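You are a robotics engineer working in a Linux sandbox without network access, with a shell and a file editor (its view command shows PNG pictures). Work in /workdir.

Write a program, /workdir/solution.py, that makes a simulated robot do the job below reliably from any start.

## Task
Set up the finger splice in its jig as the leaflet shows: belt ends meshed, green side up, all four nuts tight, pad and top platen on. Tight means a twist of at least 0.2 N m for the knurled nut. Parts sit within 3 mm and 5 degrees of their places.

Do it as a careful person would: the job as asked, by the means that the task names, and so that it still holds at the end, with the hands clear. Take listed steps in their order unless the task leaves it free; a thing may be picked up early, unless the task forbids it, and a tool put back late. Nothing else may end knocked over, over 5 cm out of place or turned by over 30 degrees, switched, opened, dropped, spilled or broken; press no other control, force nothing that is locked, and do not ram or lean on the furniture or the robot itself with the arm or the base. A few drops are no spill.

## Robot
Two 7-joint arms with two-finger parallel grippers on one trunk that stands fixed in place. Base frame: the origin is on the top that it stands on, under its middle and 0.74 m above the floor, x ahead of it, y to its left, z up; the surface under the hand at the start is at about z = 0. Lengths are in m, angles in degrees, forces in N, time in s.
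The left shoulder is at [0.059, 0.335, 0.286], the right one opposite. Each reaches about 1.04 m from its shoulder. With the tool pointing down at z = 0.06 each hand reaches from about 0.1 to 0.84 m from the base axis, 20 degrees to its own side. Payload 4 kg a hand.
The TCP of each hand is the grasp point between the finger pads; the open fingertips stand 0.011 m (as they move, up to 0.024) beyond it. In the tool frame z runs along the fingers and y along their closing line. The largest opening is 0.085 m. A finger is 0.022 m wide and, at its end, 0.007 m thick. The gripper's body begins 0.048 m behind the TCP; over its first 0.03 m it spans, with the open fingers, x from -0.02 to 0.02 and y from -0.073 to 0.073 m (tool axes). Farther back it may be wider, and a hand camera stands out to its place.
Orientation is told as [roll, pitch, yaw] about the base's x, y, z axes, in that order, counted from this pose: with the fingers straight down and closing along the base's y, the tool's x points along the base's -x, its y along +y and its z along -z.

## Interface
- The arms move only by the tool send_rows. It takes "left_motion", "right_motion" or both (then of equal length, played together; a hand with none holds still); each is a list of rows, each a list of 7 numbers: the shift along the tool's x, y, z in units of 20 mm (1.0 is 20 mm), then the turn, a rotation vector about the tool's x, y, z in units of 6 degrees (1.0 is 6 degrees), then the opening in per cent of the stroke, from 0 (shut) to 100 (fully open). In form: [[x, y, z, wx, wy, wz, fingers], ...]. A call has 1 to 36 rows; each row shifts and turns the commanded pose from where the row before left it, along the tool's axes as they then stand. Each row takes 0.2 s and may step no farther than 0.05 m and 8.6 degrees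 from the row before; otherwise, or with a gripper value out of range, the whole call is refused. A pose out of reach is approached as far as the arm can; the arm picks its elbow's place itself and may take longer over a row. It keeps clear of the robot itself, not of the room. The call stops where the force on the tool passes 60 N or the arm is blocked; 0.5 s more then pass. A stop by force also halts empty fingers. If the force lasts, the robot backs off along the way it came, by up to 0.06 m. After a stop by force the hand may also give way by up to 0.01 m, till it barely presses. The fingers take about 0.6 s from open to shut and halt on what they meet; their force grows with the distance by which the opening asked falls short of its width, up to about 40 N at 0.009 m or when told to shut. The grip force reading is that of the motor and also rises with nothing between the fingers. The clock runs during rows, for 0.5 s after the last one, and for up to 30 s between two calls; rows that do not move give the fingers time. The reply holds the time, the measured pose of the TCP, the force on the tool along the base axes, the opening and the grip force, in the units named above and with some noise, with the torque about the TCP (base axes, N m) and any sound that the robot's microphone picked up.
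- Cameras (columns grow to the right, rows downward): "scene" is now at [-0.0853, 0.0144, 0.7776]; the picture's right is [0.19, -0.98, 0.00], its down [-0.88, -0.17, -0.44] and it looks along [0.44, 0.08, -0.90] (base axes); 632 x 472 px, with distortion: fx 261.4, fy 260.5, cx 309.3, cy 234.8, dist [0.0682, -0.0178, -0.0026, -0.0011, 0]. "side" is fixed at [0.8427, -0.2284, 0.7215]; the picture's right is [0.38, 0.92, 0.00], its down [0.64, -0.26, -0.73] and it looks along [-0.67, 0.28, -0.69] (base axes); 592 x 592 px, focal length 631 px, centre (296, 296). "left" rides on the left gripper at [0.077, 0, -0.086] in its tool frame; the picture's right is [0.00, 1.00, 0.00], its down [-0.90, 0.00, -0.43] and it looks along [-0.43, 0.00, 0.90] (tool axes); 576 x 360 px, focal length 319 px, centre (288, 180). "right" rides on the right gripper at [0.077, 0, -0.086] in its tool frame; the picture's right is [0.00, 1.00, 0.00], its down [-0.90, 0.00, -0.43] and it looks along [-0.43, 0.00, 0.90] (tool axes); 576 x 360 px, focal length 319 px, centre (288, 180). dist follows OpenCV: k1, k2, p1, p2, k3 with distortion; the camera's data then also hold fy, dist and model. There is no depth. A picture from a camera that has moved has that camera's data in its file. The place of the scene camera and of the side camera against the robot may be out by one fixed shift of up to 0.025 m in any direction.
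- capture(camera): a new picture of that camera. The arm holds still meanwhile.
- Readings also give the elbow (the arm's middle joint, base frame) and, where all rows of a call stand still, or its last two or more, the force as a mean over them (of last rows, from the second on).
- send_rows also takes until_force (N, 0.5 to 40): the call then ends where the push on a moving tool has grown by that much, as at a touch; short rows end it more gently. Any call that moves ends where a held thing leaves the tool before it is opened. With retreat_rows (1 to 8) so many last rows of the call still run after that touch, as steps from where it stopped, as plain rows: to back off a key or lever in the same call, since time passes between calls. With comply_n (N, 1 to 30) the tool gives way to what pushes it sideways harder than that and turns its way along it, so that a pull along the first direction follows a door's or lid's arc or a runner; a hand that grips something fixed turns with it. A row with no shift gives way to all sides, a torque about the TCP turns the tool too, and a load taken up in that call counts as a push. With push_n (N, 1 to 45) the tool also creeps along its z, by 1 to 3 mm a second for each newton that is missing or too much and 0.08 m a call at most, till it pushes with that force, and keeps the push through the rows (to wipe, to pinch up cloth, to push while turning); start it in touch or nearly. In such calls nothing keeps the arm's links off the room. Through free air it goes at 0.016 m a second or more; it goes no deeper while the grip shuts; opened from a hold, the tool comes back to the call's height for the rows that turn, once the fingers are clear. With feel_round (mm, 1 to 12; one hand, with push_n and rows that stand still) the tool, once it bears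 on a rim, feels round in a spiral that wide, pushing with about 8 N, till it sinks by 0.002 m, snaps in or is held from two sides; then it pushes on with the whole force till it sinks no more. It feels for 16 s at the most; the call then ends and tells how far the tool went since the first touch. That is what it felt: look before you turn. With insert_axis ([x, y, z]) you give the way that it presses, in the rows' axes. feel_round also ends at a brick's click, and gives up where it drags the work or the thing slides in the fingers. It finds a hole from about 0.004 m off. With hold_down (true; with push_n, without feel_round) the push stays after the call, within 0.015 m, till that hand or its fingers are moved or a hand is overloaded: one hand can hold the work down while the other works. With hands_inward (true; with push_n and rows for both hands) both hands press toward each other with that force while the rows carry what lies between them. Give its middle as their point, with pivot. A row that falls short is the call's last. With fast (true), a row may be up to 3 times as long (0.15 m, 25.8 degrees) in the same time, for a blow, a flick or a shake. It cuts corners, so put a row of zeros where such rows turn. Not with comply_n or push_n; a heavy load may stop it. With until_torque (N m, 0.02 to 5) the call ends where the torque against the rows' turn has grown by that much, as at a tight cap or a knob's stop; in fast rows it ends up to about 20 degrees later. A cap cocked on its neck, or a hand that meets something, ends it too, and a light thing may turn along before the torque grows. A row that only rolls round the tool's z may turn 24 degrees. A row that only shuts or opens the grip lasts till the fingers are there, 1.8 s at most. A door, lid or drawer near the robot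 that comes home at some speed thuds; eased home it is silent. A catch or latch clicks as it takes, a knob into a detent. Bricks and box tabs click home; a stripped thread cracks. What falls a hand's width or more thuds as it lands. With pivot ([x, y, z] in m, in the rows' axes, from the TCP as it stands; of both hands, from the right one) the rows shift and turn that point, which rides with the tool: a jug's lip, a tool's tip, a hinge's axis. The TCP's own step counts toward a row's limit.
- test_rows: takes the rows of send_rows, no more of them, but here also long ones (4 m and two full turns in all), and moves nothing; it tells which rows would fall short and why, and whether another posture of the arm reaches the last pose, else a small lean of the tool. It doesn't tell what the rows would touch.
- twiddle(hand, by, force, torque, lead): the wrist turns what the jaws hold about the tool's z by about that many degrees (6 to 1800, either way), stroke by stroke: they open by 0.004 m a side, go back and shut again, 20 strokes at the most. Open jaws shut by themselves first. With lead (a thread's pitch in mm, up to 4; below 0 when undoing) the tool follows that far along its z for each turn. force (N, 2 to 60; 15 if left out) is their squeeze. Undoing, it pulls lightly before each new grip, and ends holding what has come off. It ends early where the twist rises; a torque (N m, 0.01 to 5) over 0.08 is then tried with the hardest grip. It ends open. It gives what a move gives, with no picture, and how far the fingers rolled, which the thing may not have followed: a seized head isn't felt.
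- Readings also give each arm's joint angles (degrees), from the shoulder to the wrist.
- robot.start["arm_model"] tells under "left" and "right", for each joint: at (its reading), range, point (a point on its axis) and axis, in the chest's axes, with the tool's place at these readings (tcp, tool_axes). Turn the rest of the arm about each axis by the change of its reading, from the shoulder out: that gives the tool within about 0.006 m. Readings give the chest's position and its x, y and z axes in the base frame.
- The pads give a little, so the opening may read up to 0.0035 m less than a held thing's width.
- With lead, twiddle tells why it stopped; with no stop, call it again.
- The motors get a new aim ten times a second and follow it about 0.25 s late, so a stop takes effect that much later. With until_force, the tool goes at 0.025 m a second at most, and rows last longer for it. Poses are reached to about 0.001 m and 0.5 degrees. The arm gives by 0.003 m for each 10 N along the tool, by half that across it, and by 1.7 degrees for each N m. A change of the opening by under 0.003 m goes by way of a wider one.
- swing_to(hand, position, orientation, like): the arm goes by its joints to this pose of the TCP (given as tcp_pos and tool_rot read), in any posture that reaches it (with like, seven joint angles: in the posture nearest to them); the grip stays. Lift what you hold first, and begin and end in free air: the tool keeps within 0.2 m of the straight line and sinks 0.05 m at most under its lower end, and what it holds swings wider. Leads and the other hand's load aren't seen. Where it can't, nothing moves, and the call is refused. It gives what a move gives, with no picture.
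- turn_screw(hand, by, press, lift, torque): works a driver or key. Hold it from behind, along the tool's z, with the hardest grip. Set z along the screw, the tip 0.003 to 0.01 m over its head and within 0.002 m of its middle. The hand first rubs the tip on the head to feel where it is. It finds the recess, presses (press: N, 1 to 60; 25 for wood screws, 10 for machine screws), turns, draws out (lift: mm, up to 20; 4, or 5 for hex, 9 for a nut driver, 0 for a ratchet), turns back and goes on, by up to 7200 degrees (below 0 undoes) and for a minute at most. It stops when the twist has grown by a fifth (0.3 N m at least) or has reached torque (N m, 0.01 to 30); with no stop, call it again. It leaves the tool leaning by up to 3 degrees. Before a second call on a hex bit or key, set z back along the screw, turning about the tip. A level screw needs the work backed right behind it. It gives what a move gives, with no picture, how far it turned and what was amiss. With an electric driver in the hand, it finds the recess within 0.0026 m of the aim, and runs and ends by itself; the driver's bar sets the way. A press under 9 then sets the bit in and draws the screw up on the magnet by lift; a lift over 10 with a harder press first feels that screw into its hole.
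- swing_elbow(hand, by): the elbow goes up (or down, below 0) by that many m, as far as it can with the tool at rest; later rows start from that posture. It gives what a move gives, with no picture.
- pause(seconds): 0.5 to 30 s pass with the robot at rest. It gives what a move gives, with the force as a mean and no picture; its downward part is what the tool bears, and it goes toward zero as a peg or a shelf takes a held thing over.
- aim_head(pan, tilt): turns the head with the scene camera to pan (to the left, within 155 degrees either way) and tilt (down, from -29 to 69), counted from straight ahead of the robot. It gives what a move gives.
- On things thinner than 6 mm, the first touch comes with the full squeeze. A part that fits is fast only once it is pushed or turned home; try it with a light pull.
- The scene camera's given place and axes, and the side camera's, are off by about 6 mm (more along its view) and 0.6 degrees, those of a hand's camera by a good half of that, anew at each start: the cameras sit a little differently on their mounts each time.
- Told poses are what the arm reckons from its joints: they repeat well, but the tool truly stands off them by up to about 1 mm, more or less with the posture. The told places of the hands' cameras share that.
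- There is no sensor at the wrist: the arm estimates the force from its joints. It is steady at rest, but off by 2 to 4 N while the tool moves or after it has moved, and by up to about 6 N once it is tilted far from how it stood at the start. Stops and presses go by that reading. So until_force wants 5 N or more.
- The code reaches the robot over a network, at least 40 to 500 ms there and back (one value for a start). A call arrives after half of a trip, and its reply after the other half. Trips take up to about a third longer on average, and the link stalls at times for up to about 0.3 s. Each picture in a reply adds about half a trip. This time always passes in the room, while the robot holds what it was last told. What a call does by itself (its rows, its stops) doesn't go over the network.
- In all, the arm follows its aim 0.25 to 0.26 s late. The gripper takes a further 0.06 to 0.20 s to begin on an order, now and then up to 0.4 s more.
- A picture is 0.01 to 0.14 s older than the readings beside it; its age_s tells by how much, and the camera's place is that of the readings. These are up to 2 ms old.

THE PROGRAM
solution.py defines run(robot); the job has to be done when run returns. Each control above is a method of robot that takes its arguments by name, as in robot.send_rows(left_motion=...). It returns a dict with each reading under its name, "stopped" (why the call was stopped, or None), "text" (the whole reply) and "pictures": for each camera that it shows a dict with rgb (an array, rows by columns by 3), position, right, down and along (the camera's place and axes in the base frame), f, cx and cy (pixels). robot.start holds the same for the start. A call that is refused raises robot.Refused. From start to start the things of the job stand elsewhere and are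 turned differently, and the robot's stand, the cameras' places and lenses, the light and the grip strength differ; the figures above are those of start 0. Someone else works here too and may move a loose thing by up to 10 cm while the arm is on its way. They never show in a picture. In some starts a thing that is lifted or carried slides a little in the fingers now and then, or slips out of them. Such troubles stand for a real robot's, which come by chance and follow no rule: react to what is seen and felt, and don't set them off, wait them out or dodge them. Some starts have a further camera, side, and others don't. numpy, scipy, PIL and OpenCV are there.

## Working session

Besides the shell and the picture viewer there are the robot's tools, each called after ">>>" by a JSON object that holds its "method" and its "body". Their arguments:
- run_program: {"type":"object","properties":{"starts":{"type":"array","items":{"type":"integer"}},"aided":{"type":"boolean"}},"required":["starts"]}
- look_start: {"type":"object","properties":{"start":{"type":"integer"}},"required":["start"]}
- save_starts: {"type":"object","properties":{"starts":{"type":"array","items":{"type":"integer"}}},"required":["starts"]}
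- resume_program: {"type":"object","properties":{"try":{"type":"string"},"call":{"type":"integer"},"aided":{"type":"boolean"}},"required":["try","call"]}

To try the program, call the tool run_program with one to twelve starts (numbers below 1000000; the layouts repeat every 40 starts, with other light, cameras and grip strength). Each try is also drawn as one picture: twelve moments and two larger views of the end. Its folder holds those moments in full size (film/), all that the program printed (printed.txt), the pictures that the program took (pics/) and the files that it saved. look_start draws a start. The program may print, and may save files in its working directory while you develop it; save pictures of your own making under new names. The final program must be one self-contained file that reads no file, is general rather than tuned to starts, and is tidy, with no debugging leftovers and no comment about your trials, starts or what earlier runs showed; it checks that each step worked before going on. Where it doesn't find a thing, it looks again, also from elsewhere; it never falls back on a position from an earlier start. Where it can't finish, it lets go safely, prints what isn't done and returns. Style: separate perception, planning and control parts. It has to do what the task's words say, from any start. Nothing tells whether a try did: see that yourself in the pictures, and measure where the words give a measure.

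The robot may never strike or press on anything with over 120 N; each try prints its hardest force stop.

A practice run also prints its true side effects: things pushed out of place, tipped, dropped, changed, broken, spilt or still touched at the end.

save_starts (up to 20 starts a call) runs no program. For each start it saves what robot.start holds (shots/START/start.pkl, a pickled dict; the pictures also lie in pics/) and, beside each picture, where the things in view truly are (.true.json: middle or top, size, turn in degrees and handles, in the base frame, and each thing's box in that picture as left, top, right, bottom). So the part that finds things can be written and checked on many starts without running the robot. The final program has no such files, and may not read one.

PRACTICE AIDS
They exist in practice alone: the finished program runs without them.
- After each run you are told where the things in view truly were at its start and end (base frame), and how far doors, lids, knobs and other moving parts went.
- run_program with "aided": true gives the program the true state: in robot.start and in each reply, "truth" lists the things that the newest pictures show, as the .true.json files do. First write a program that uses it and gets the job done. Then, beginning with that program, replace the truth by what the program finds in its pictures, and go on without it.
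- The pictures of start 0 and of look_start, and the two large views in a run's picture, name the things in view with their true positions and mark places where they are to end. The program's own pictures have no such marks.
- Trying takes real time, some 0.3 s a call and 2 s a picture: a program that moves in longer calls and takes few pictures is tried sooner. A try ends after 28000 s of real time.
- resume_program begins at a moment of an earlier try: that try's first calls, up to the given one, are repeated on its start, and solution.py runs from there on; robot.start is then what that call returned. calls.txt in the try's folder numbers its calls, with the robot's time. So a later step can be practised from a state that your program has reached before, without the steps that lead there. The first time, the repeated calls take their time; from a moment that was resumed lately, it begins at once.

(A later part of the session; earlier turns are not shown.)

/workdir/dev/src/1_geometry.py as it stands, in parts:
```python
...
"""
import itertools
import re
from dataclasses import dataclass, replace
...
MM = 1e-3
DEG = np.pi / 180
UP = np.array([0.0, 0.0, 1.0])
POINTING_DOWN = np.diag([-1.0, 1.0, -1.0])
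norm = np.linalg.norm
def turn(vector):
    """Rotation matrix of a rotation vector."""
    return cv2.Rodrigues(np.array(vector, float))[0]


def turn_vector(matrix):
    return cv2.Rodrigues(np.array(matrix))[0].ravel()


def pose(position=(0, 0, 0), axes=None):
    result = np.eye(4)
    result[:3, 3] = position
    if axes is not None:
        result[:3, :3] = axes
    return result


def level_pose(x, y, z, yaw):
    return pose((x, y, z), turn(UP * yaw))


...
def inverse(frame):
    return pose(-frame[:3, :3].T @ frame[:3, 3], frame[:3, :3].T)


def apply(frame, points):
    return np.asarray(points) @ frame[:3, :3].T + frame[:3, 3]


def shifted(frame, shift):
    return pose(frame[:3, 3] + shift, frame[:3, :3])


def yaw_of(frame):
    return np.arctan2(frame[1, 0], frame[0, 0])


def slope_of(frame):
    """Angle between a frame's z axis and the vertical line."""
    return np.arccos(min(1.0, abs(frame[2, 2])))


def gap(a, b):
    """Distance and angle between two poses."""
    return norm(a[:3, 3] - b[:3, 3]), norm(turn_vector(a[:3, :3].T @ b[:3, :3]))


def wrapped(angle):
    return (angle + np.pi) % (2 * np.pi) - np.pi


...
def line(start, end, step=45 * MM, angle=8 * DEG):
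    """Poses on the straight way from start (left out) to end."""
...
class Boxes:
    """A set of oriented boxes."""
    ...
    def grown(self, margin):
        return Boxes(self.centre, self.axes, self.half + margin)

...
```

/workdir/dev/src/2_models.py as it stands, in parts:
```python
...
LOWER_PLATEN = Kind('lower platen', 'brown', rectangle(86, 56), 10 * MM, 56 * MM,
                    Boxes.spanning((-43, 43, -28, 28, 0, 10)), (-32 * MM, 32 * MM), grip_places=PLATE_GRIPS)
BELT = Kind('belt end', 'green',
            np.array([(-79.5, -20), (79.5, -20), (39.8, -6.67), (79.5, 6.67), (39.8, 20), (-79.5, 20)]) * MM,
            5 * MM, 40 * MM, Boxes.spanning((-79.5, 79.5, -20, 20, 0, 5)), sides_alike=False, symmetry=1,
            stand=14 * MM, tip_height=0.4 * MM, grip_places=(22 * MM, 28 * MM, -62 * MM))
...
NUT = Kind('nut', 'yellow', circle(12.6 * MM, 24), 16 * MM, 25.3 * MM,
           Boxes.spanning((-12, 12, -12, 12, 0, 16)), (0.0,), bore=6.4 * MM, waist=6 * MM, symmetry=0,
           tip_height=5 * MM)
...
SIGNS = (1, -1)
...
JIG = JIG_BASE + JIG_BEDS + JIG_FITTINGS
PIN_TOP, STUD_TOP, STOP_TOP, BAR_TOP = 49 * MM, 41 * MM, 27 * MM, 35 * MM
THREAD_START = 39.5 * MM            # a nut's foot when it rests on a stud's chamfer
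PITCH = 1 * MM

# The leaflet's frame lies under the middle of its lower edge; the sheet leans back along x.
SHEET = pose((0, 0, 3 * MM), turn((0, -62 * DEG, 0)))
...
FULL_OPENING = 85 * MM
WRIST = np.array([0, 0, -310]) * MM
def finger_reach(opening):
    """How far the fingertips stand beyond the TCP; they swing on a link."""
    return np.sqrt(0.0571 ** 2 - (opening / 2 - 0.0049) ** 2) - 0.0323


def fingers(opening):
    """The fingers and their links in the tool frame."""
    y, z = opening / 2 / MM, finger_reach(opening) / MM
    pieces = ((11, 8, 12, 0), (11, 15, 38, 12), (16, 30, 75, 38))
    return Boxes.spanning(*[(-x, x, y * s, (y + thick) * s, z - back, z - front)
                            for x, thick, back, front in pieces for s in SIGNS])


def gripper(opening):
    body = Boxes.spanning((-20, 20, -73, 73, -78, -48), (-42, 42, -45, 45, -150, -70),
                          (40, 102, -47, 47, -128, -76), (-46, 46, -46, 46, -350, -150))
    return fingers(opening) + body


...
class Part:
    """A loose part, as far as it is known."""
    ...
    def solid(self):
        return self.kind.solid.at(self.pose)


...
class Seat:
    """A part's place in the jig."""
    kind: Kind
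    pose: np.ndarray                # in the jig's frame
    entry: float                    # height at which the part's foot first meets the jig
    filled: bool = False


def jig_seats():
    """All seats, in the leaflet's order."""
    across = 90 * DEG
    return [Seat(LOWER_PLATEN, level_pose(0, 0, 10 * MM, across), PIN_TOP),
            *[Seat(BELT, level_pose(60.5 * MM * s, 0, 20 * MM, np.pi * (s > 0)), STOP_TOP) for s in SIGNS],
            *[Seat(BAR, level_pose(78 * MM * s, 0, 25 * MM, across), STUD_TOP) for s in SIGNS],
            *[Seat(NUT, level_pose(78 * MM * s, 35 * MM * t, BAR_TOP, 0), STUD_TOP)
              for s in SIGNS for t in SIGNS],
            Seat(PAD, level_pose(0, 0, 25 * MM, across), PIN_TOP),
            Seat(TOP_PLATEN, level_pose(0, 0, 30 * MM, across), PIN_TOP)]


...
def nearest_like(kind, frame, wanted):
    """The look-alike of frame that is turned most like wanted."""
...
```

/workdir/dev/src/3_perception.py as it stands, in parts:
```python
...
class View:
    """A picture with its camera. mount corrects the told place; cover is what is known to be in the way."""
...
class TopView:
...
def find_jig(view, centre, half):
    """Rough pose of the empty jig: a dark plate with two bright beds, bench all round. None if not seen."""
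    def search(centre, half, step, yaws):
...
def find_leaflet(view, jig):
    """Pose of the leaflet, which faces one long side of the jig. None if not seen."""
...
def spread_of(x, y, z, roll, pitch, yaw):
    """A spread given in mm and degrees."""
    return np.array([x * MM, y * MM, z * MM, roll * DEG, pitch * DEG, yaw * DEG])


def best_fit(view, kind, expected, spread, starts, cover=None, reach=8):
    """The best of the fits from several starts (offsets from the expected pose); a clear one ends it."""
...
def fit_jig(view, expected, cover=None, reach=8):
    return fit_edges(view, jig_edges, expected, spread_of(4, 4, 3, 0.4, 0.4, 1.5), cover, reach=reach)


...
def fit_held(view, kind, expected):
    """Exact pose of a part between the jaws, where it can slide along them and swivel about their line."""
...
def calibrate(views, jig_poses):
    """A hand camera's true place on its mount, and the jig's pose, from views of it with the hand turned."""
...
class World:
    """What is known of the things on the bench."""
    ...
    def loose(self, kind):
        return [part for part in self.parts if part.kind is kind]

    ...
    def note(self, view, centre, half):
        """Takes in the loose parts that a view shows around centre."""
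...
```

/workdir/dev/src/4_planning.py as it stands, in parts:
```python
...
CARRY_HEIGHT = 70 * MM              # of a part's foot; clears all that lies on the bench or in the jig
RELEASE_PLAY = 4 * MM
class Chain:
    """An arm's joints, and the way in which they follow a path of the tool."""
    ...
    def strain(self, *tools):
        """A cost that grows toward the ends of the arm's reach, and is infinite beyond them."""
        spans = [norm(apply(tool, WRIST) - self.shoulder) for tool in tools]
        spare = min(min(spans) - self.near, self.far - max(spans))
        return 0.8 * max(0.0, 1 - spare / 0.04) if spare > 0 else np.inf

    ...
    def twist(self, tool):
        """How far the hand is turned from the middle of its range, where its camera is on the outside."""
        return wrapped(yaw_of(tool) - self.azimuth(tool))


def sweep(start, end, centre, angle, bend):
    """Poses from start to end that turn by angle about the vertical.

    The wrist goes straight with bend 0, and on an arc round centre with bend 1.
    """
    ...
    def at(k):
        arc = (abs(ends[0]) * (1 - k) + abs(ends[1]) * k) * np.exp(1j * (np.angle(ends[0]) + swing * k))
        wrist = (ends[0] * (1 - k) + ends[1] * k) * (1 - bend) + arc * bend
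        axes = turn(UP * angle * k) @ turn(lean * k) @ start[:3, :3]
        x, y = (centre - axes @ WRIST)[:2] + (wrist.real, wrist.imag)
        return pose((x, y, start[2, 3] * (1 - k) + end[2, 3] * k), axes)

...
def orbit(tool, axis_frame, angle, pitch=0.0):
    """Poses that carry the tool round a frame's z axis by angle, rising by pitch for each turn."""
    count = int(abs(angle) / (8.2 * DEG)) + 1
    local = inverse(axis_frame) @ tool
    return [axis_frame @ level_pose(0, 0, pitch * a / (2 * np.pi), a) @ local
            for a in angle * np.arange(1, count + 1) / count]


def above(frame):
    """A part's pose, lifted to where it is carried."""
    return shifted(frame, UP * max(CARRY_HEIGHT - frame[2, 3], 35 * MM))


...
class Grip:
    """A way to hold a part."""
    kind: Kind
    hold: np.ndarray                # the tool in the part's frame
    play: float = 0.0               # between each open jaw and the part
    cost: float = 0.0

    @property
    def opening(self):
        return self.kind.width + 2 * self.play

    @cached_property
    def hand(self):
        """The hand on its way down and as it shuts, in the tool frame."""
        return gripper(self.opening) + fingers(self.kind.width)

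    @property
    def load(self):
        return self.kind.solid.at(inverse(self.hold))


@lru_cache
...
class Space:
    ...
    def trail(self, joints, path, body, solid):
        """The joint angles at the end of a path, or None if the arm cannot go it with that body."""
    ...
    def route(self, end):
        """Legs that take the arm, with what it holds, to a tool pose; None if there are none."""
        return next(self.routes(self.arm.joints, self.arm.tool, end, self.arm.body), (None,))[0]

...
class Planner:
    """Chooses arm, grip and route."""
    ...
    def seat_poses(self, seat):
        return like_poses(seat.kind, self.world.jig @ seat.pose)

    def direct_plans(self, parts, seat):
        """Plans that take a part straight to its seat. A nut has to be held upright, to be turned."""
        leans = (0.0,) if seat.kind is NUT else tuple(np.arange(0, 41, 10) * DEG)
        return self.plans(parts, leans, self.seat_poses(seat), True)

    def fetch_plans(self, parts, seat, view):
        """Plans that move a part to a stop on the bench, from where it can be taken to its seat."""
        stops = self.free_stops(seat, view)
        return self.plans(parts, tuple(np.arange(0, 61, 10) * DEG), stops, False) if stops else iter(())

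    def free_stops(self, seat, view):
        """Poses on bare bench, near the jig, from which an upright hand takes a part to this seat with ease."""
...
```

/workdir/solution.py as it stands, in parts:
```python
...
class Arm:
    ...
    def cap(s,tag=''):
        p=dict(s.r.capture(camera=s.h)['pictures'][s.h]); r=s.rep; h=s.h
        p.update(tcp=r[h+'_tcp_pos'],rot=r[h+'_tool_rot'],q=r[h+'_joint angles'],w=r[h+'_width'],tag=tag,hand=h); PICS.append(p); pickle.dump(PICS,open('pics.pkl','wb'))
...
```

```bash
cd /workdir/dev; df -h /workdir | tail -1
cat > src/5_control.py <<'E'
# ======================================================================================================
# Control
# ======================================================================================================

ROWS_PER_CALL = 36
PARKED_JOINTS = [-65, 19, 0, 79, 0, 82, 0]


class Trouble(Exception):
    """A step did not work."""


class Arm:
    """One arm with its gripper and its camera. Each move starts from the measured pose."""

    def __init__(self, robot, side):
        self.robot, self.side = robot, side
        start = robot.start
        self.chain = Chain(start['arm_model'][side], pose(start['chest position'], np.transpose(start['chest axes'])))
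        self.read(start)
        self.tool_from_camera = inverse(View(start['pictures'][side]).told) @ self.tool
        self.jaws = FULL_OPENING    # the opening asked
        self.grip = None            # how it holds a part
        self.held_width = 0.0
        self.parked = False
        self.tint = None
        self.mount = None

    def read(self, reply):
        angles = reply[f'{self.side}_tool_rot']
        axes = Rotation.from_euler('xyz', angles, degrees=True).as_matrix() @ POINTING_DOWN
        self.tool = pose(reply[f'{self.side}_tcp_pos'], axes)
        self.joints = np.radians(reply[f'{self.side}_joint angles'])
        self.width = reply[f'{self.side}_width']
        return reply

    @property
    def body(self):
        hand = gripper(self.width)
        return hand + self.grip.load if self.grip else hand

    @property
    def load_pose(self):
        return self.tool @ inverse(self.grip.hold)

    def look(self):
        view = View(self.robot.capture(camera=self.side)['pictures'][self.side], self.tint, self.mount)
        self.tool = view.told @ self.tool_from_camera
        view.cover = fingers(self.width).grown(2 * MM).at(self.tool)
        return view

    def rows(self, path, opening):
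        steps = [inverse(here) @ there for here, there in zip([self.tool] + path, path)]
        percent = float(np.clip(100 * opening / FULL_OPENING, 0, 100))
        return [[*map(float, step[:3, 3] / (20 * MM)), *map(float, turn_vector(step[:3, :3]) / (6 * DEG)), percent]
                for step in steps]

    def can_go(self, path, opening):
        """Whether the robot itself finds the path in reach and clear of its own body."""
        sparse = path[::-1][::1 + len(path) // ROWS_PER_CALL][::-1]
        try:
            return 'fall short' not in self.robot.test_rows(**{f'{self.side}_motion': self.rows(sparse, opening)})['text']
        except self.robot.Refused:
            return False

    def send(self, path, **options):
        """Runs a path; gives why it was stopped, or None."""
        self.parked = False
        rows = self.rows(path, self.jaws)
        for first in range(0, len(rows), ROWS_PER_CALL):
            motion = {f'{self.side}_motion': rows[first:first + ROWS_PER_CALL]}
            stopped = self.read(self.robot.send_rows(**motion, **options))['stopped']
            if self.grip and self.width < self.held_width - 3.5 * MM:
                name, self.grip = self.grip.kind.name, None
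                raise Trouble(f'the {name} slipped out of the {self.side} hand')
            if stopped:
                return stopped
        return None

    def go(self, *legs):
        for leg in legs:
            stopped = self.send(leg)
            distance, angle = gap(self.tool, leg[-1])
            if stopped or distance > 12 * MM or angle > 4 * DEG:
                raise Trouble(f'the {self.side} arm did not get where it was sent')

    def settle(self, target, tolerance=0.25 * MM):
        """Goes a short way to a pose, and takes out what is left of the error."""
        for _ in range(3):
            distance, angle = gap(self.tool, target)
            if distance + 0.08 * angle < tolerance + 0.15 * MM:
                return
            self.go(line(self.tool, target, 20 * MM) + [target])

    def feel(self, target, force, step=5 * MM):
        """Goes toward a pose until it touches something; tells whether it did."""
        return bool(self.send(line(self.tool, target, step) + [target], until_force=force))

    def rise(self, height):
        self.go(line(self.tool, shifted(self.tool, UP * height)))

    def set_jaws(self, opening):
        self.grip = None
        if abs(opening - self.jaws) > 0.5 * MM:
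            self.jaws = opening
            self.send([self.tool] * 2)

    def shut(self, grip):
        """Shuts the jaws on a part; tells whether they hold something of its width."""
        kind = grip.kind
        self.set_jaws(0.0 if kind.squeeze == 1 else kind.width - kind.squeeze * 9 * MM)
        self.send([self.tool] * 2)
        if -4 * MM < self.width - kind.width < 2 * MM:
            self.grip, self.held_width = grip, self.width
        return self.grip is not None

    def release(self):
        self.set_jaws(min(self.width + 2 * RELEASE_PLAY + 1 * MM, FULL_OPENING))

    def raise_elbow(self):
        """Brings the elbow back to the top of its circle, from where the arm turns farthest both ways."""
        if abs(self.joints[[2, 4]]).max() > 15 * DEG:
            with contextlib.suppress(self.robot.Refused):
                self.read(self.robot.swing_elbow(hand=self.side, by=0.3))

    def swing_to_parked(self):
        angles = Rotation.from_matrix(self.chain.parked[:3, :3] @ POINTING_DOWN).as_euler('xyz', degrees=True)
        self.read(self.robot.swing_to(hand=self.side, position=self.chain.parked[:3, 3].tolist(),
                                      orientation=angles.tolist(), like=PARKED_JOINTS))

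    def twiddle(self, angle, torque):
        """Turns a nut clockwise by up to angle. Gives the torque at which it stopped, or None."""
        text = self.read(self.robot.twiddle(hand=self.side, by=float(angle / DEG), force=15, torque=torque,
                                            lead=PITCH / MM))['text']
        self.jaws = self.width
        slipped = re.search(r'at about ([\d.]+) N m', text)
        if slipped:
            return float(slipped.group(1))
        return torque if 'rose to the torque asked for' in text else None
E
cat > src/6_job.py <<'E'
# ======================================================================================================
# The job
# ======================================================================================================

TIGHT_TORQUE, ASKED_TORQUE = 0.26, 0.34
SNUG_GAP = 0.8 * MM                 # left under a bar's first nut, so that the bar stays level for the second
NUDGES = np.array([(0, 0), (0, 0), (0, 0.7), (0, -0.7), (0.7, 0), (-0.7, 0)]) * MM


class Job:
    def __init__(self, robot):
        self.robot = robot
        self.arms = [Arm(robot, side) for side in ('left', 'right')]
        self.world = World()
        self.planner = Planner(self.world, self.arms)
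        self.scene_shift = np.zeros(3)
        self.loose_nuts = [seat for seat in self.world.seats if seat.kind is NUT]

    def do(self):
        self.get_bearings()
        for seat in self.world.seats:
            self.fill(seat)
            if seat.kind is NUT:
                self.run_down(seat)
        self.park_all()

    def undone(self):
        missing = [f'{seat.kind.name} not in place' for seat in self.world.seats if not seat.filled]
        return missing + ['nut not tight' for seat in self.loose_nuts if seat.filled]

    # -------------------------------------------------------------------------------- moving about

    def move(self, arm, tool):
        """Takes an arm to a pose in free air, the other one parked; tells whether there was a way."""
        legs = self.planner.space(arm).route(tool)
        if legs is None or not self.make_way(arm).can_go(sum(legs, []), arm.jaws):
            return False
        arm.go(*legs)
        return True

    def make_way(self, arm):
        for other in self.arms:
            if other is not arm:
                self.park(other)
        return arm

    def park(self, arm):
        if arm.parked:
            return
        arm.raise_elbow()
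        legs = self.planner.space(arm).route(arm.chain.parked)
        if legs and arm.can_go(sum(legs, []), arm.jaws):
            arm.go(*legs)
        else:
            self.climb(arm)
        if not gap(arm.tool, arm.chain.parked)[0] < 0.02 or abs(arm.joints[[2, 4]]).max() > 75 * DEG:
            arm.swing_to_parked()
        arm.parked = True

    def park_all(self):
        for arm in self.arms:
            self.park(arm)

    @staticmethod
    def climb(arm):
        """Lifts the hand over the leaflet's height, drawing it in where it is far out."""
        outward = (apply(arm.tool, WRIST) - arm.chain.shoulder) * (1, 1, 0)
        inward = -outward * max(0.0, 1 - 0.55 / norm(outward))
        arm.go(line(arm.tool, shifted(arm.tool, inward + UP * max(0.0, 0.37 - arm.tool[2, 3]))))

    # -------------------------------------------------------------------------------- finding things

    def scene_view(self):
        picture = self.robot.capture(camera='scene')['pictures']['scene']
        view = View(picture)
        return View(picture, view.tint, inverse(view.told) @ shifted(view.told, self.scene_shift))

    def get_bearings(self):
        """Finds the jig and the leaflet, measures both hand cameras against the jig, and notes the parts."""
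        world = self.world
        for arm in self.arms:
            self.climb(arm)
        self.park_all()
        for aim in (None, (0, 62), (35, 55), (-35, 55)):
            if aim:
                self.robot.aim_head(pan=aim[0], tilt=aim[1])
            view = self.scene_view()
            world.jig = find_jig(view, (0.45, 0), 0.55)
            if world.jig is not None:
                world.leaflet = find_leaflet(view, world.jig)
            if world.leaflet is not None:
                break
        if world.jig is None:
            raise Trouble('the jig was not found')
        seen_jig, seen_leaflet = world.jig, world.leaflet
        for arm in sorted(self.arms, key=lambda arm: -norm(arm.chain.shoulder - world.jig[:3, 3])):
            self.measure_camera(arm)
            self.scene_shift = (world.jig - seen_jig)[:3, 3]
            if seen_leaflet is not None:
                world.leaflet = shifted(seen_leaflet, self.scene_shift)
        world.note(View(view.picture, view.tint, inverse(view.told) @ shifted(view.told, self.scene_shift)),
                   world.jig[:3, 3], 0.6)

    def measure_camera(self, arm):
        """Looks at the jig with the hand turned in several ways, which shows how its camera really sits."""
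        world, views, poses = self.world, [], []
        spots = apply(world.jig, [(u * MM, 0, 0) for u in (0, 30, -30, 60, -60, 90, -90)])
        spot = min(spots, key=lambda spot: arm.chain.strain(pose(spot + 0.1 * UP, POINTING_DOWN)))
        for twist, height in ((0, 0.17), (100, 0.1), (0, 0.1), (-100, 0.1), (50, 0.13), (-50, 0.13), (150, 0.13)):
            if len(views) < 4 and self.move(arm, arm.chain.upright(spot + UP * height, twist * DEG)):
                view = arm.look()
                arm.tint = view.tint if arm.tint is None else arm.tint
                rough = world.jig if views else find_jig(view, world.jig[:3, 3], 0.06)
                fit = rough is not None and fit_jig(view, nearest_like(LOWER_PLATEN, rough, world.jig), reach=12)
                if fit and fit.share > 0.8:
                    views.append(view)
                    poses.append(fit.pose)
                    arm.mount, world.jig = calibrate(views, poses)
        if len(views) < 2:
            raise Trouble(f'the {arm.side} camera did not make out the jig')

    def look_around(self, arm, half):
        """Notes the parts that a hand's camera sees around the spot it points at."""
        view = arm.look()
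        ahead = view.camera[:3, 2]
        self.world.note(view, view.eye - ahead * view.eye[2] / min(ahead[2], -0.5), half)
        return view

    def lookouts(self):
        """Looks for parts from ever more places; yields after each look."""
        for arm in self.arms:
            if not arm.parked and self.move(arm, arm.chain.upright(arm.tool[:3, 3] * (1, 1, 0) + 0.25 * UP, 0)):
                yield self.look_around(arm, 0.3)
        self.park_all()
        yield self.world.note(self.scene_view(), self.world.jig[:3, 3], 0.7)
        for arm in self.arms:
            yield self.look_around(arm, 0.42)
        for azimuth, twist in ((0, 0), (-50, 0), (-20, 170), (35, 170), (105, 0)):
            for arm in self.arms:
                angle = azimuth * DEG * np.sign(arm.chain.shoulder[1])
                spot = apply(level_pose(*arm.chain.shoulder[:2], 0, angle), (0.45, 0, 0.33))
                if self.move(arm, arm.chain.upright(spot, twist * DEG)):
                    yield self.look_around(arm, 0.42)

    def jig_in(self, view, part_solid):
        """The jig's pose as this very view shows it, for comparison with a part in the same view."""
        world = self.world
        fit = fit_jig(view, world.jig, (world.seated + part_solid).grown(2 * MM), reach=5)
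        return fit.pose if fit.good and gap(fit.pose, world.jig)[0] < 5 * MM else world.jig

    # -------------------------------------------------------------------------------- taking a part

    def candidates(self, seat):
        parts = self.world.loose(seat.kind)
        if parts:
            yield from self.planner.direct_plans(parts, seat)
            yield from self.planner.fetch_plans(parts, seat, self.scene_view())

    def plan_now(self, seat):
        plans = itertools.islice(self.candidates(seat), 25)
        return next((plan for plan in plans if self.make_way(plan.arm).can_go(plan.path, plan.grip.opening)), None)

    def choose(self, seat):
        """A plan for the seat that the robot confirms. Looks for parts as long as there is none."""
        for _ in itertools.chain([None], self.lookouts()):
            plan = self.plan_now(seat)
            if plan:
                return plan
        raise GivingUp(f'no {seat.kind.name} was found in reach')

    def take(self, seat):
        """Goes to a part for the seat, makes sure of where it lies, and lifts it."""
        for arm in self.arms:
            if not arm.parked:
                arm.raise_elbow()
        plan = self.choose(seat)
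        for _ in range(6):
            arm = plan.arm
            arm.jaws = plan.grip.opening
            arm.go(*plan.approach)
            self.world.parts.remove(plan.part)
            self.look_around(arm, 0.17)
            plan = self.choose(seat)
            distance, angle = gap(arm.tool, plan.approach[-1][-1])
            if plan.arm is arm and not plan.part.blur and distance < 0.04 and angle < 35 * DEG:
                self.grasp(plan)
                return plan
        raise Trouble(f'no {seat.kind.name} stayed where it was seen')

    def grasp(self, plan):
        arm, part, grip = plan.arm, plan.part, plan.grip
        tool, hover = part.pose @ grip.hold, above(part.pose) @ grip.hold
        self.planner.failures.append(tool)
        arm.jaws = grip.opening
        arm.go(*plan.approach)
        arm.settle(hover, 0.7 * MM)
        if arm.feel(shifted(tool, 2 * MM * UP), 9) and arm.tool[2, 3] > tool[2, 3] + 3 * MM:
            raise Trouble(f'the fingers met something on their way to the {part.kind.name}')
        self.world.parts.remove(part)
        fit = best_fit(arm.look(), part.kind, part.pose, spread_of(3, 3, 0.1, 0.1, 0.1, 3), [pose()])
        if not fit.good or gap(fit.pose, part.pose)[0] > 5 * MM:
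            raise Trouble(f'the {part.kind.name} is not between the fingers')
        arm.settle(fit.pose @ grip.hold)
        if not arm.shut(grip):
            raise Trouble(f'the fingers did not hold the {part.kind.name}')
        if arm.feel(shifted(arm.tool, 12 * MM * UP), 18):
            arm.release()
            raise Trouble(f'the {part.kind.name} did not come free')
        arm.go(line(arm.tool, above(fit.pose) @ grip.hold, 20 * MM))
        self.planner.failures.pop()
        self.check_grip(arm)

    @staticmethod
    def check_grip(arm):
        """Measures how the part sits in the fingers. Gives the view."""
        view = arm.look()
        fit = fit_held(view, arm.grip.kind, arm.load_pose)
        if fit.good:
            arm.grip = replace(arm.grip, hold=inverse(fit.pose) @ arm.tool)
        return view

    # -------------------------------------------------------------------------------- placing a part

    def carry(self, arm, goals):
        """Carries the held part to above one of the goals, and gives that goal."""
        way = self.planner.space(arm).carry(arm.joints, arm.tool, arm.grip, goals)
        if way is None:
            raise Trouble(f'there is no way to carry the {arm.grip.kind.name}')
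        goal, legs, _ = way
        arm.go(*legs)
        return goal

    def put_down(self, arm, stops):
        """Leaves the held part at one of the stops on the bench."""
        stop = self.carry(arm, stops)
        self.check_grip(arm)
        tool = stop @ arm.grip.hold
        arm.settle(above(stop) @ arm.grip.hold, 1 * MM)
        if not arm.feel(shifted(tool, 5 * MM * UP), 10):
            arm.feel(shifted(tool, -3 * MM * UP), 7, 2 * MM)
        self.world.parts.append(Part(arm.grip.kind, arm.load_pose, 3 * MM))
        arm.release()
        arm.rise(CARRY_HEIGHT)

    def line_up(self, arm, place, entry):
        """Holds the part just over its place in the jig, going by pictures that show both.

        Gives the tool's pose with the part in that place.
        """
        for _ in range(5):
            view = self.check_grip(arm)
            goal = self.jig_in(view, arm.grip.load.at(arm.tool)) @ place
            seated = goal @ arm.grip.hold
            target = shifted(seated, UP * (entry + 3 * MM - place[2, 3]))
            distance, angle = gap(arm.tool, target)
            if arm.tool[2, 3] > target[2, 3] + 5 * MM:
                arm.settle(shifted(target, UP * (arm.tool[2, 3] - target[2, 3])), 0.7 * MM)
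                if arm.feel(target, 10):
                    raise Trouble(f'the {arm.grip.kind.name} met something over the jig')
            arm.settle(target)
            if distance + 0.08 * angle < 1.5 * MM:
                break
        return seated

    def put_in(self, arm, seat, goal):
        """Puts the held part in its seat, and lets go of it."""
        goal = self.carry(arm, [goal] + self.planner.seat_poses(seat)[:0])
        place = inverse(self.world.jig) @ goal
        if seat.kind is NUT:
            place = self.wind_back(arm, place)
        for nudge in NUDGES:
            seated = self.line_up(arm, place @ pose((nudge[0] - seat.slide, nudge[1], 0)), seat.entry)
            waiting = arm.tool
            if self.start_nut(arm, seated) if seat.kind is NUT else self.lower(arm, seated, seat.slide):
                arm.release()
                return
            arm.go(line(arm.tool, shifted(arm.tool, UP * (waiting - arm.tool)[2, 3]), 10 * MM))
        raise Trouble(f'the {seat.kind.name} did not go into its place')

    @staticmethod
    def lower(arm, seated, slide):
        """Lowers the part till it bears; if that is in its seat, slides it home. Tells whether it is."""
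        arm.feel(shifted(seated, -2.5 * MM * UP), 10, 2 * MM)
        if arm.tool[2, 3] > seated[2, 3] + 2 * MM:
            return False
        if slide:
            arm.send([shifted(arm.tool, arm.load_pose[:3, 0] * slide + 0.3 * MM * UP)] * 2)
        return True

    def sits(self, arm, seat):
        """Whether the hand's camera shows a part lying true in the seat."""
        view = arm.look()
        jig = self.jig_in(view, seat.kind.solid.at(self.world.jig @ seat.pose))
        fit = best_fit(view, seat.kind, jig @ seat.pose, spread_of(3, 3, 1.5, 1, 1, 3), [pose()],
                       self.world.seated_over(seat), 6)
        distance, angle = gap(fit.pose, jig @ seat.pose)
        return fit.good and distance < 2.2 * MM and angle < 3 * DEG

    def fill(self, seat):
        for _ in range(10):
            try:
                plan = self.take(seat)
                arm = plan.arm
                if not plan.seated:
                    self.put_down(arm, [plan.goal])
                    continue
                self.put_in(arm, seat, plan.goal)
                if seat.kind is NUT:
                    seat.filled = True
                    return
                arm.rise(CARRY_HEIGHT - seat.pose[2, 3])
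                seat.filled = self.sits(arm, seat)
                if seat.filled:
                    return
                raise Trouble(f'the {seat.kind.name} does not lie true')
            except Trouble as trouble:
                print(f'Trying again: {trouble}.')
                self.recover(seat)
                if seat.filled:
                    return
        raise GivingUp(f'the {seat.kind.name} could not be put in its place')

    def recover(self, seat):
        """Frees the working arm after a mishap, and looks at what has become of the part."""
        for arm in self.arms:
            if arm.parked:
                continue
            self.free(arm, seat)
            self.look_around(arm, 0.2)

    def free(self, arm, seat):
        """Lifts the hand clear, and lays what it still holds on a free spot of the bench."""
        if not arm.grip:
            arm.release()
        lift = CARRY_HEIGHT + 30 * MM - arm.tool[2, 3]
        if lift > 0 and arm.feel(shifted(arm.tool, lift * UP), 20):
            arm.release()
            arm.rise(lift)
        if arm.grip:
            self.put_down(arm, self.planner.free_stops(seat, self.scene_view()))

    # -------------------------------------------------------------------------------- the nuts

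    def wind_back(self, arm, place):
        """Turns the held nut anticlockwise over its stud, to gain room for its first turn. Gives its place."""
        stud = self.world.jig @ place
        space = self.planner.space(arm)
        for twist in (160, 130, 100, 60):
            angle = twist * DEG - arm.chain.twist(arm.tool)
            back = orbit(arm.tool, stud, angle)
            if space.trail(arm.joints, back + orbit(back[-1], stud, -FIRST_TURN), arm.body, space.solid) is not None:
                arm.go(back)
                return place @ level_pose(0, 0, 0, angle)
        raise Trouble('the wrist has no room to start the nut')

    def start_nut(self, arm, seated):
        """Sets the nut on its stud and gives it a first turn. Tells whether the thread then holds it."""
        touching = shifted(seated, UP * (THREAD_START - BAR_TOP))
        arm.feel(shifted(touching, -3.5 * MM * UP), 6, 1 * MM)
        if arm.tool[2, 3] > touching[2, 3] + 1.3 * MM:
            return False
        stud = shifted(seated @ inverse(arm.grip.hold), 0 * UP)
        pressing = shifted(arm.tool, -1 * MM * UP)
        arm.send([pressing] + orbit(pressing, stud, -FIRST_TURN, PITCH))
        low = arm.tool[2, 3]
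        arm.feel(shifted(arm.tool, 6 * MM * UP), 11, 1.5 * MM)
        if arm.tool[2, 3] < low + 2 * MM:
            return True
        arm.rise(4 * MM)
        arm.go(orbit(arm.tool, stud, FIRST_TURN))
        return False

    def nut_on(self, arm, seat):
        """The pose of the nut on a stud, as the hand's camera shows it, and the gap under it."""
        view = arm.look()
        jig = self.jig_in(view, NUT.solid.at(self.world.jig @ seat.pose))
        expected = shifted(jig @ seat.pose, 2 * MM * UP)
        fit = best_fit(view, NUT, expected, spread_of(0.15, 0.15, 3, 0.1, 0.1, 1), [pose()], reach=10)
        if not fit.good:
            raise Trouble('there is no nut on the stud')
        return fit.pose, (inverse(jig @ seat.pose) @ fit.pose)[2, 3]

    def straddle(self, seat):
        """Puts open fingers round the nut on a stud. Gives the arm, and the gap under the nut."""
        stud = self.world.jig @ seat.pose
        lift = UP * (NUT.tip_height + finger_reach(NUT.width))
        for arm in self.arms:
            if not arm.parked and norm((arm.tool - stud)[:2, 3]) < 5 * MM:
                break
        else:
            arm = self.reach_over(above(stud)[:3, 3] + lift)
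        for _ in range(2):
            nut, space_below = self.nut_on(arm, seat)
            target = pose(nut[:3, 3] + lift, turn(UP * (yaw_of(arm.tool) + np.pi)) @ POINTING_DOWN)
            height = arm.tool[2, 3] - target[2, 3]
            if height < 5 * MM:
                break
            arm.settle(shifted(target, UP * height), 0.7 * MM)
            if arm.feel(target, 9):
                raise Trouble('the fingers met something on their way to the nut')
        arm.settle(target)
        return arm, space_below

    def reach_over(self, point):
        """Takes whichever arm can to this point over the jig, upright and open for a nut."""
        for arm in self.arms:
            if not arm.parked and arm.tool[2, 3] < point[2] - 5 * MM:
                arm.rise(point[2] - arm.tool[2, 3])
        for arm in sorted(self.arms, key=lambda arm: arm.chain.strain(pose(point, POINTING_DOWN)) + 0.6 * arm.parked):
            for twist in (np.clip(arm.chain.twist(arm.tool), -1, 1), 0, 1.5, -1.5):
                if self.move(arm, arm.chain.upright(point, twist)):
                    arm.set_jaws(NUT.width + 13 * MM)
                    return arm
        raise Trouble('no arm reaches the stud')

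    def run_down(self, seat):
        """Runs a started nut down. When both nuts of its bar are on, tightens them by turns."""
        mate = next(other for other in self.world.seats if other.kind is NUT and other is not seat
                    and np.isclose(other.pose[0, 3], seat.pose[0, 3]))
        if mate.filled:
            for nut in (seat, mate, seat):
                self.tighten(nut)
            self.loose_nuts = [nut for nut in self.loose_nuts if nut not in (seat, mate)]
        else:
            for _ in range(3):
                arm, space_below = self.straddle(seat)
                if space_below < SNUG_GAP + 0.5 * MM:
                    break
                arm.twiddle(min(space_below - SNUG_GAP, 2.9 * MM) / PITCH * 2 * np.pi, 0.08)
        for arm in self.arms:
            if not arm.parked:
                arm.rise(CARRY_HEIGHT - BAR_TOP)

    def tighten(self, seat):
        for _ in range(4):
            arm, _ = self.straddle(seat)
            torque = arm.twiddle(5 * 2 * np.pi, ASKED_TORQUE)
            if torque and torque >= TIGHT_TORQUE and self.nut_on(arm, seat)[1] < 2 * MM:
                return
        raise GivingUp('a nut did not come tight')

    def let_go(self):
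        """Leaves the bench safely after giving up."""
        seat = next((seat for seat in self.world.seats if not seat.filled), None)
        for arm in self.arms:
            with contextlib.suppress(Trouble, self.robot.Refused):
                if not arm.parked:
                    self.free(arm, seat)
                    self.park(arm)


class GivingUp(Exception):
    """A step did not work, though it was tried in all the ways there are."""


def run(robot):
    job = Job(robot)
    try:
        job.do()
        print('The splice is set up.')
    except (Trouble, GivingUp, robot.Refused) as reason:
        job.let_go()
        print(f'Stopped, as {reason}. Not done: {", ".join(job.undone()) or "parking the arms"}.')
E
python3 - <<'E'
p='src/1_geometry.py'; s=open(p).read()
s=s.replace("import itertools\n","import contextlib\nimport itertools\n"); open(p,'w').write(s)
p='src/2_models.py'; s=open(p).read()
s=s.replace("""    filled: bool = False
""","""    slide: float = 0.0              # along its x, by which the part is slid home once it is down
    filled: bool = False
""")
s=s.replace("""            *[Seat(BELT, level_pose(60.5 * MM * s, 0, 20 * MM, np.pi * (s > 0)), STOP_TOP) for s in SIGNS],
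""","""            Seat(BELT, level_pose(61.2 * MM, 0, 20 * MM, np.pi), STOP_TOP),
            Seat(BELT, level_pose(-59.8 * MM, 0, 20 * MM, 0), STOP_TOP, slide=1.6 * MM),
""")
s=s.replace("PITCH = 1 * MM\n","PITCH = 1 * MM\nFIRST_TURN = 285 * DEG\n")
open(p,'w').write(s)
p='src/3_perception.py'; s=open(p).read()
s=s.replace('''    @property
    def built(self):
        """The jig with the parts that sit in it."""
        if self.jig is None:
            return Boxes()
        return sum((seat.kind.solid.at(seat.pose) for seat in self.seats if seat.filled), JIG).at(self.jig)
''','''    @property
    def seated(self):
        return sum((seat.kind.solid.at(self.jig @ seat.pose) for seat in self.seats if seat.filled), Boxes())

    @property
    def built(self):
        """The jig with the parts that sit in it."""
        return Boxes() if self.jig is None else JIG.at(self.jig) + self.seated

    def seated_over(self, seat):
        """What may hide the edges of a part in this seat."""
        nuts = (NUT.solid.at(self.jig @ other.pose) for other in self.seats if other.kind is NUT and other.filled)
        return sum(nuts, Boxes())
''')
open(p,'w').write(s)
p='src/4_planning.py'; s=open(p).read()
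s=s.replace('''        return wrapped(yaw_of(tool) - self.azimuth(tool))
''','''        return wrapped(yaw_of(tool) - self.azimuth(tool))

    def upright(self, point, twist):
        """The pose of the tool pointing down at a point, with that twist."""
        tool = pose(point, POINTING_DOWN)
        return pose(point, turn(UP * (twist - self.twist(tool))) @ POINTING_DOWN)
''')
open(p,'w').write(s)
E
cat > src/9_debug.py <<'E'


# ---- development only -------------------------------------------------------------------------------
import pickle as _pickle, time as _time, traceback as _tb, functools as _ft
np.set_printoptions(precision=1, suppress=True, linewidth=220)
_REC, _T0, _NOW, _DEPTH = [], _time.time(), [0.0], [0]
def _show(T):
    return np.r_[T[:3, 3] * 1000, turn_vector(T[:3, :3] @ turn(-UP * yaw_of(T)))[:2] / DEG, yaw_of(T) / DEG]
def _log(*a): print(f'{len(_REC) - 1:3d} {_NOW[0]:5.0f}', ' ' * _DEPTH[0], *a)
class _Proxy:
    def __init__(s, robot): s.r = robot; s.Refused = robot.Refused; s.start = robot.start; s.keep('start', {}, robot.start)
    def keep(s, name, k, r):
        if isinstance(r, dict):
            r = {a: b for a, b in r.items() if a != 'truth'}
            r['pictures'] = {c: {a: b for a, b in p.items() if a != 'rgb'} for c, p in r.get('pictures', {}).items()}
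            _NOW[0] = r.get('t', _NOW[0])
        _REC.append((name, k, r))
    def __getattr__(s, name):
        def call(**k):
            try: r = getattr(s.r, name)(**k)
            except s.Refused as e:
                s.keep(name, k, str(e)); _log('REFUSED', name, e); raise
            s.keep(name, k, r)
            extra = [l[:170] for l in r['text'].split('\n') if not l.startswith(('left_', 'right_', 'chest', 'head', 't:', 'stops so', 'every row')) and 'joints allow' not in l and 'changed by as much' not in l]
            if extra and name != 'capture': _log('  >', name, extra)
            return r
        return call
def _trace(owner, name, before=None, after=None):
    raw = owner[name] if isinstance(owner, dict) else owner.__dict__[name]
    static = isinstance(raw, staticmethod); f = raw.__func__ if static else raw
    @_ft.wraps(f)
    def g(*a, **k):
        if before: _log(name, *before(*a, **k)); _DEPTH[0] += 1
        try: r = f(*a, **k)
        finally: _DEPTH[0] -= bool(before)
        if after:
            out = after(r, *a, **k)
            if out is not None: _log(name, '=', *out)
        return r
    if isinstance(owner, dict): owner[name] = g
    else: setattr(owner, name, staticmethod(g) if static else g)
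_G = globals()
def _fit(f, e): return (_show(inverse(e) @ f.pose), round(float(f.share), 2), f.count)
_trace(Job, 'fill', lambda s, seat: ('=====', seat.kind.name, f'real {_time.time() - _T0:.0f}'))
_trace(Job, 'park', None, lambda r, s, arm: None)
_trace(Job, 'measure_camera', None, lambda r, s, arm: (arm.side, arm.mount[:3, 3] * 1000, (turn_vector(arm.mount[:3, :3]) / DEG).round(2).tolist(), _show(s.world.jig)))
_trace(Job, 'get_bearings', None, lambda r, s: ('shift', s.scene_shift * 1000, 'leaflet', s.world.leaflet is not None and _show(s.world.leaflet)))
_trace(World, 'note', None, lambda r, w, v, c, h: (h, [(p.kind.name[:5], *(int(x * 1000) for x in p.pose[:3, 3]), *([round(p.blur * 1000)] if p.blur else [])) for p in w.parts if h > .25 or norm((p.pose[:3, 3] - c)[:2]) < h * 1.3],))
_trace(Job, 'plan_now', None, lambda p, s, seat: ('none',) if p is None else (p.arm.side, 'seat' if p.seated else 'FETCH', _show(p.part.pose), 'lean', round(slope_of(p.grip.hold) / DEG), 'play', p.grip.play, 'at', (p.grip.hold[:3, 3] * 1000).round(), 'legs', len(p.approach), (p.arm.joints / DEG).round()))
_trace(_G, 'fit_held', None, lambda f, v, k, e: _fit(f, e))
_trace(_G, 'fit_jig', None, lambda f, v, e, *a, **k: _fit(f, e))
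_trace(_G, 'best_fit', None, lambda f, v, k, e, sp, *a, **kw: _fit(f, e) if _tb.extract_stack()[-3].name in ('grasp', 'sits', 'nut_on') else None)
_trace(Arm, 'feel', None, lambda r, a, t, *x: (r, (a.tool - t)[:3, 3] * 1000))
_trace(Arm, 'shut', None, lambda r, a, g: (r, a.width))
_trace(Arm, 'swing_to_parked', lambda a: (a.side, (a.joints / DEG).round()))
_trace(Arm, 'twiddle', None, lambda r, a, an, t: (r, round(an / DEG), _show(a.tool)[:3]))
_trace(Job, 'lower', None, lambda r, a, s, *x: (r, (a.tool - s)[:3, 3] * 1000))
_trace(Job, 'start_nut', None, lambda r, j, a, s: (r, (a.tool - s)[:3, 3] * 1000))
_trace(Job, 'nut_on', None, lambda r, *a: (round(r[1] * 1000, 2),))
_trace(Job, 'sits', None, lambda r, *a: (r,))
_run = run
def run(robot):
    try: _run(_Proxy(robot))
    except Exception: print(_tb.format_exc())
    finally:
        _log(f'END real {_time.time() - _T0:.0f} cpu {_time.process_time():.0f}')
        if not hasattr(robot, 'replay'): _pickle.dump(_REC, open('rec.pkl', 'wb'))
E
cat > build.sh <<'E'
#!/bin/bash
cd /workdir/dev/src
python3 - "$1" <<'P'
import glob,sys
parts=[open(f).read().rstrip('\n') for f in sorted(glob.glob('[1-6]_*.py'))]
s='\n\n\n'.join(parts)+'\n'
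if sys.argv[1]!='final': s+=open('9_debug.py').read()
open('/workdir/solution.py','w').write(s); compile(s,'solution.py','exec'); print(len(s.splitlines()),'lines')
P
E
chmod +x build.sh; ./build.sh
cat > replay.py <<'E'
"""python3 replay.py TRY : runs the current sources on the recorded replies of a try."""
import sys,glob,pickle,re,cv2,numpy as np
class Done(BaseException): pass
def load(name):
    d=f'/workdir/runs/{name}'; rec=pickle.load(open(d+'/rec.pkl','rb'))
    files=sorted(glob.glob(d+'/pics/*.png'),key=lambda f:int(re.search(r'/(\d+)_\w+\.png',f).group(1)))
    first=[f for f in files if '/000_' in f]; rest=[f for f in files if '/000_' not in f]
    for n,(c,k,r) in enumerate(rec):
        if isinstance(r,dict):
            for cam,p in r.get('pictures',{}).items():
                p['file']=d+f'/pics/000_{cam}.png' if n==0 else rest.pop(0); assert cam in p['file']
    return rec
def with_rgb(r):
    r=dict(r); r['pictures']={c:dict(p,rgb=cv2.imread(p['file'])[:,:,::-1].copy()) for c,p in r.get('pictures',{}).items()}; return r
class Replay:
    replay=True
    class Refused(Exception): pass
    def __init__(s,name,upto=10**9): s.rec=load(name); s.start=with_rgb(s.rec[0][2]); s.n=0; s.upto=upto
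    def __getattr__(s,name):
        def call(**k):
            s.n+=1
            if s.n>=len(s.rec) or s.n>s.upto or s.rec[s.n][0]!=name: raise Done(f'replay ends at {s.n}: {name}')
            r=s.rec[s.n][2]
            if isinstance(r,str): raise s.Refused(r)
            return with_rgb(r)
        return call
def state(name,upto,debug=False,src=None):
    """Globals and job of the try's own program, stopped before call upto+1."""
    G={'__name__':'sol'}; text=open(src or f'/workdir/runs/{name}/solution.py').read()
    exec(compile(text if debug else text.split('# ---- development only')[0],'sol','exec'),G)
    R=Replay(name,upto); job=G['Job'](G['_Proxy'](R) if debug else R)
    try: job.do()
    except Done as e: print(e)
    return G,job,R
if __name__=='__main__':
    state(sys.argv[1],int(sys.argv[2]) if sys.argv[2:] else 10**9,True,'/workdir/solution.py')
E
```

```text
/dev/vda        252G  1.7G   80G   3% /
1804 lines
```

>>> {"method": "run_program", "body": {"starts": [0]}}

```text
start 0: the program ran to its end; ended at 281 s after 154 calls; force stops 0; side effects: none; picture: runs/010_start0/film.png
truly, at the start (base frame, m): lower platen middle [0.129, 0.029, 0.005], turned 143.0 degrees; fingered belt end middle [0.218, 0.27, 0.017], turned -90.0 degrees; fingered belt end middle [0.292, 0.27, 0.017], turned -90.0 degrees; clamp bar middle [0.428, 0.304, 0.005], turned 67.0 degrees; clamp bar middle [0.123, -0.117, 0.005], turned 59.0 degrees; silicone pad middle [0.34, -0.33, 0.015], turned -90.0 degrees; top platen middle [0.384, -0.166, 0.019], turned 1.0 degrees; knurled nut middle [0.335, 0.396, 0.008], turned -53.0 degrees; knurled nut middle [0.388, 0.179, 0.008], turned 118.0 degrees; knurled nut middle [0.412, -0.067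, 0.008], turned -42.0 degrees; knurled nut middle [0.352, -0.251, 0.008], turned 149.0 degrees; leaflet middle [0.557, -0.091, 0.133], turned -93.0 degrees; green belting coil middle [0.585, 0.5, 0.02], turned -60.0 degrees
truly, at the end (base frame, m): lower platen middle [0.27, -0.02, 0.015], turned 90.0 degrees; fingered belt end middle [0.218, 0.27, 0.017], turned -90.0 degrees; fingered belt end middle [0.292, 0.27, 0.017], turned -90.0 degrees; clamp bar middle [0.428, 0.304, 0.005], turned 67.0 degrees; clamp bar middle [0.123, -0.117, 0.005], turned 59.0 degrees; silicone pad middle [0.34, -0.33, 0.015], turned -90.0 degrees; top platen middle [0.384, -0.166, 0.019], turned 1.0 degrees; knurled nut middle [0.335, 0.396, 0.008], turned -53.0 degrees; knurled nut middle [0.388, 0.179, 0.008], turned 118.0 degrees; knurled nut middle [0.412, -0.067, 0.008], turned -42.0 degrees; knurled nut middle [0.352, -0.251, 0.008], turned 149.0 degrees
ing_elbow ['right hand out of reach, approached as far as the arm can: row 1']
129   240   note = 0.42 [('lower', 249, -21, 0, 4), ('belt ', 291, 268, 14, 6), ('clamp', 426, 302, 0, 5), ('nut', 333, 394, 0, 6), ('nut', 351, -251, 0, 6), ('pad', 340, -330, 12, 6), ('belt ', 219, 269, 14, 7), ('clamp', 124, -120, 0, 7), ('lower', 282, -26, 0, 6), ('belt ', 655, 463, 14, 7), ('nut', 387, 178, 0, 5), ('nut', 457, 289, 0, 5), ('nut', 410, -67, 0, 5), ('top p', 386, -166, 0, 5), ('nut', 521, 682, 0, 6)]
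130   240   plan_now = none
131   244     > swing_elbow ['left hand out of reach, approached as far as the arm can: row 1']
136   254   note = 0.42 [('lower', 249, -21, 0, 4), ('belt ', 291, 268, 14, 6), ('clamp', 426, 302, 0, 5), ('nut', 333, 394, 0, 6), ('nut', 351, -251, 0, 6), ('pad', 340, -330, 12, 6), ('belt ', 219, 269, 14, 7), ('clamp', 124, -120, 0, 7), ('lower', 282, -26, 0, 6), ('belt ', 655, 463, 14, 7), ('nut', 387, 178, 0, 5), ('nut', 457, 289, 0, 5), ('nut', 410, -67, 0, 5), ('top p', 386, -166, 0, 5), ('nut', 521, 682, 0, 6)]
137   254   plan_now = none
142   267   note = 0.42 [('lower', 249, -21, 0, 4), ('belt ', 291, 268, 14, 6), ('clamp', 426, 302, 0, 5), ('nut', 333, 394, 0, 6), ('nut', 351, -251, 0, 6), ('pad', 340, -330, 12, 6), ('belt ', 219, 269, 14, 7), ('clamp', 124, -120, 0, 7), ('lower', 282, -26, 0, 6), ('belt ', 655, 463, 14, 7), ('nut', 387, 178, 0, 5), ('nut', 457, 289, 0, 5), ('nut', 410, -67, 0, 5), ('top p', 386, -166, 0, 5), ('nut', 521, 682, 0, 6)]
143   267   plan_now = none
144   270     > swing_elbow ['left hand out of reach, approached as far as the arm can: row 1']
149   274   note = 0.42 [('lower', 249, -21, 0, 4), ('belt ', 291, 268, 14, 6), ('clamp', 426, 302, 0, 5), ('nut', 333, 394, 0, 6), ('nut', 351, -251, 0, 6), ('pad', 340, -330, 12, 6), ('belt ', 219, 269, 14, 7), ('clamp', 124, -120, 0, 7), ('lower', 282, -26, 0, 6), ('belt ', 655, 463, 14, 7), ('nut', 387, 178, 0, 5), ('nut', 457, 289, 0, 5), ('nut', 410, -67, 0, 5), ('top p', 386, -166, 0, 5), ('nut', 521, 682, 0, 6)]
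150   274   plan_now = none
152   279    > swing_elbow ['right hand out of reach, approached as far as the arm can: row 1']
Stopped, as no lower platen was found in reach. Not done: lower platen not in place, belt end not in place, belt end not in place, clamp bar not in place, clamp bar not in place, nut not in place, nut not in place, nut not in place, nut not in place, pad not in place, top platen not in place.
154   281  END real 316 cpu 64
```

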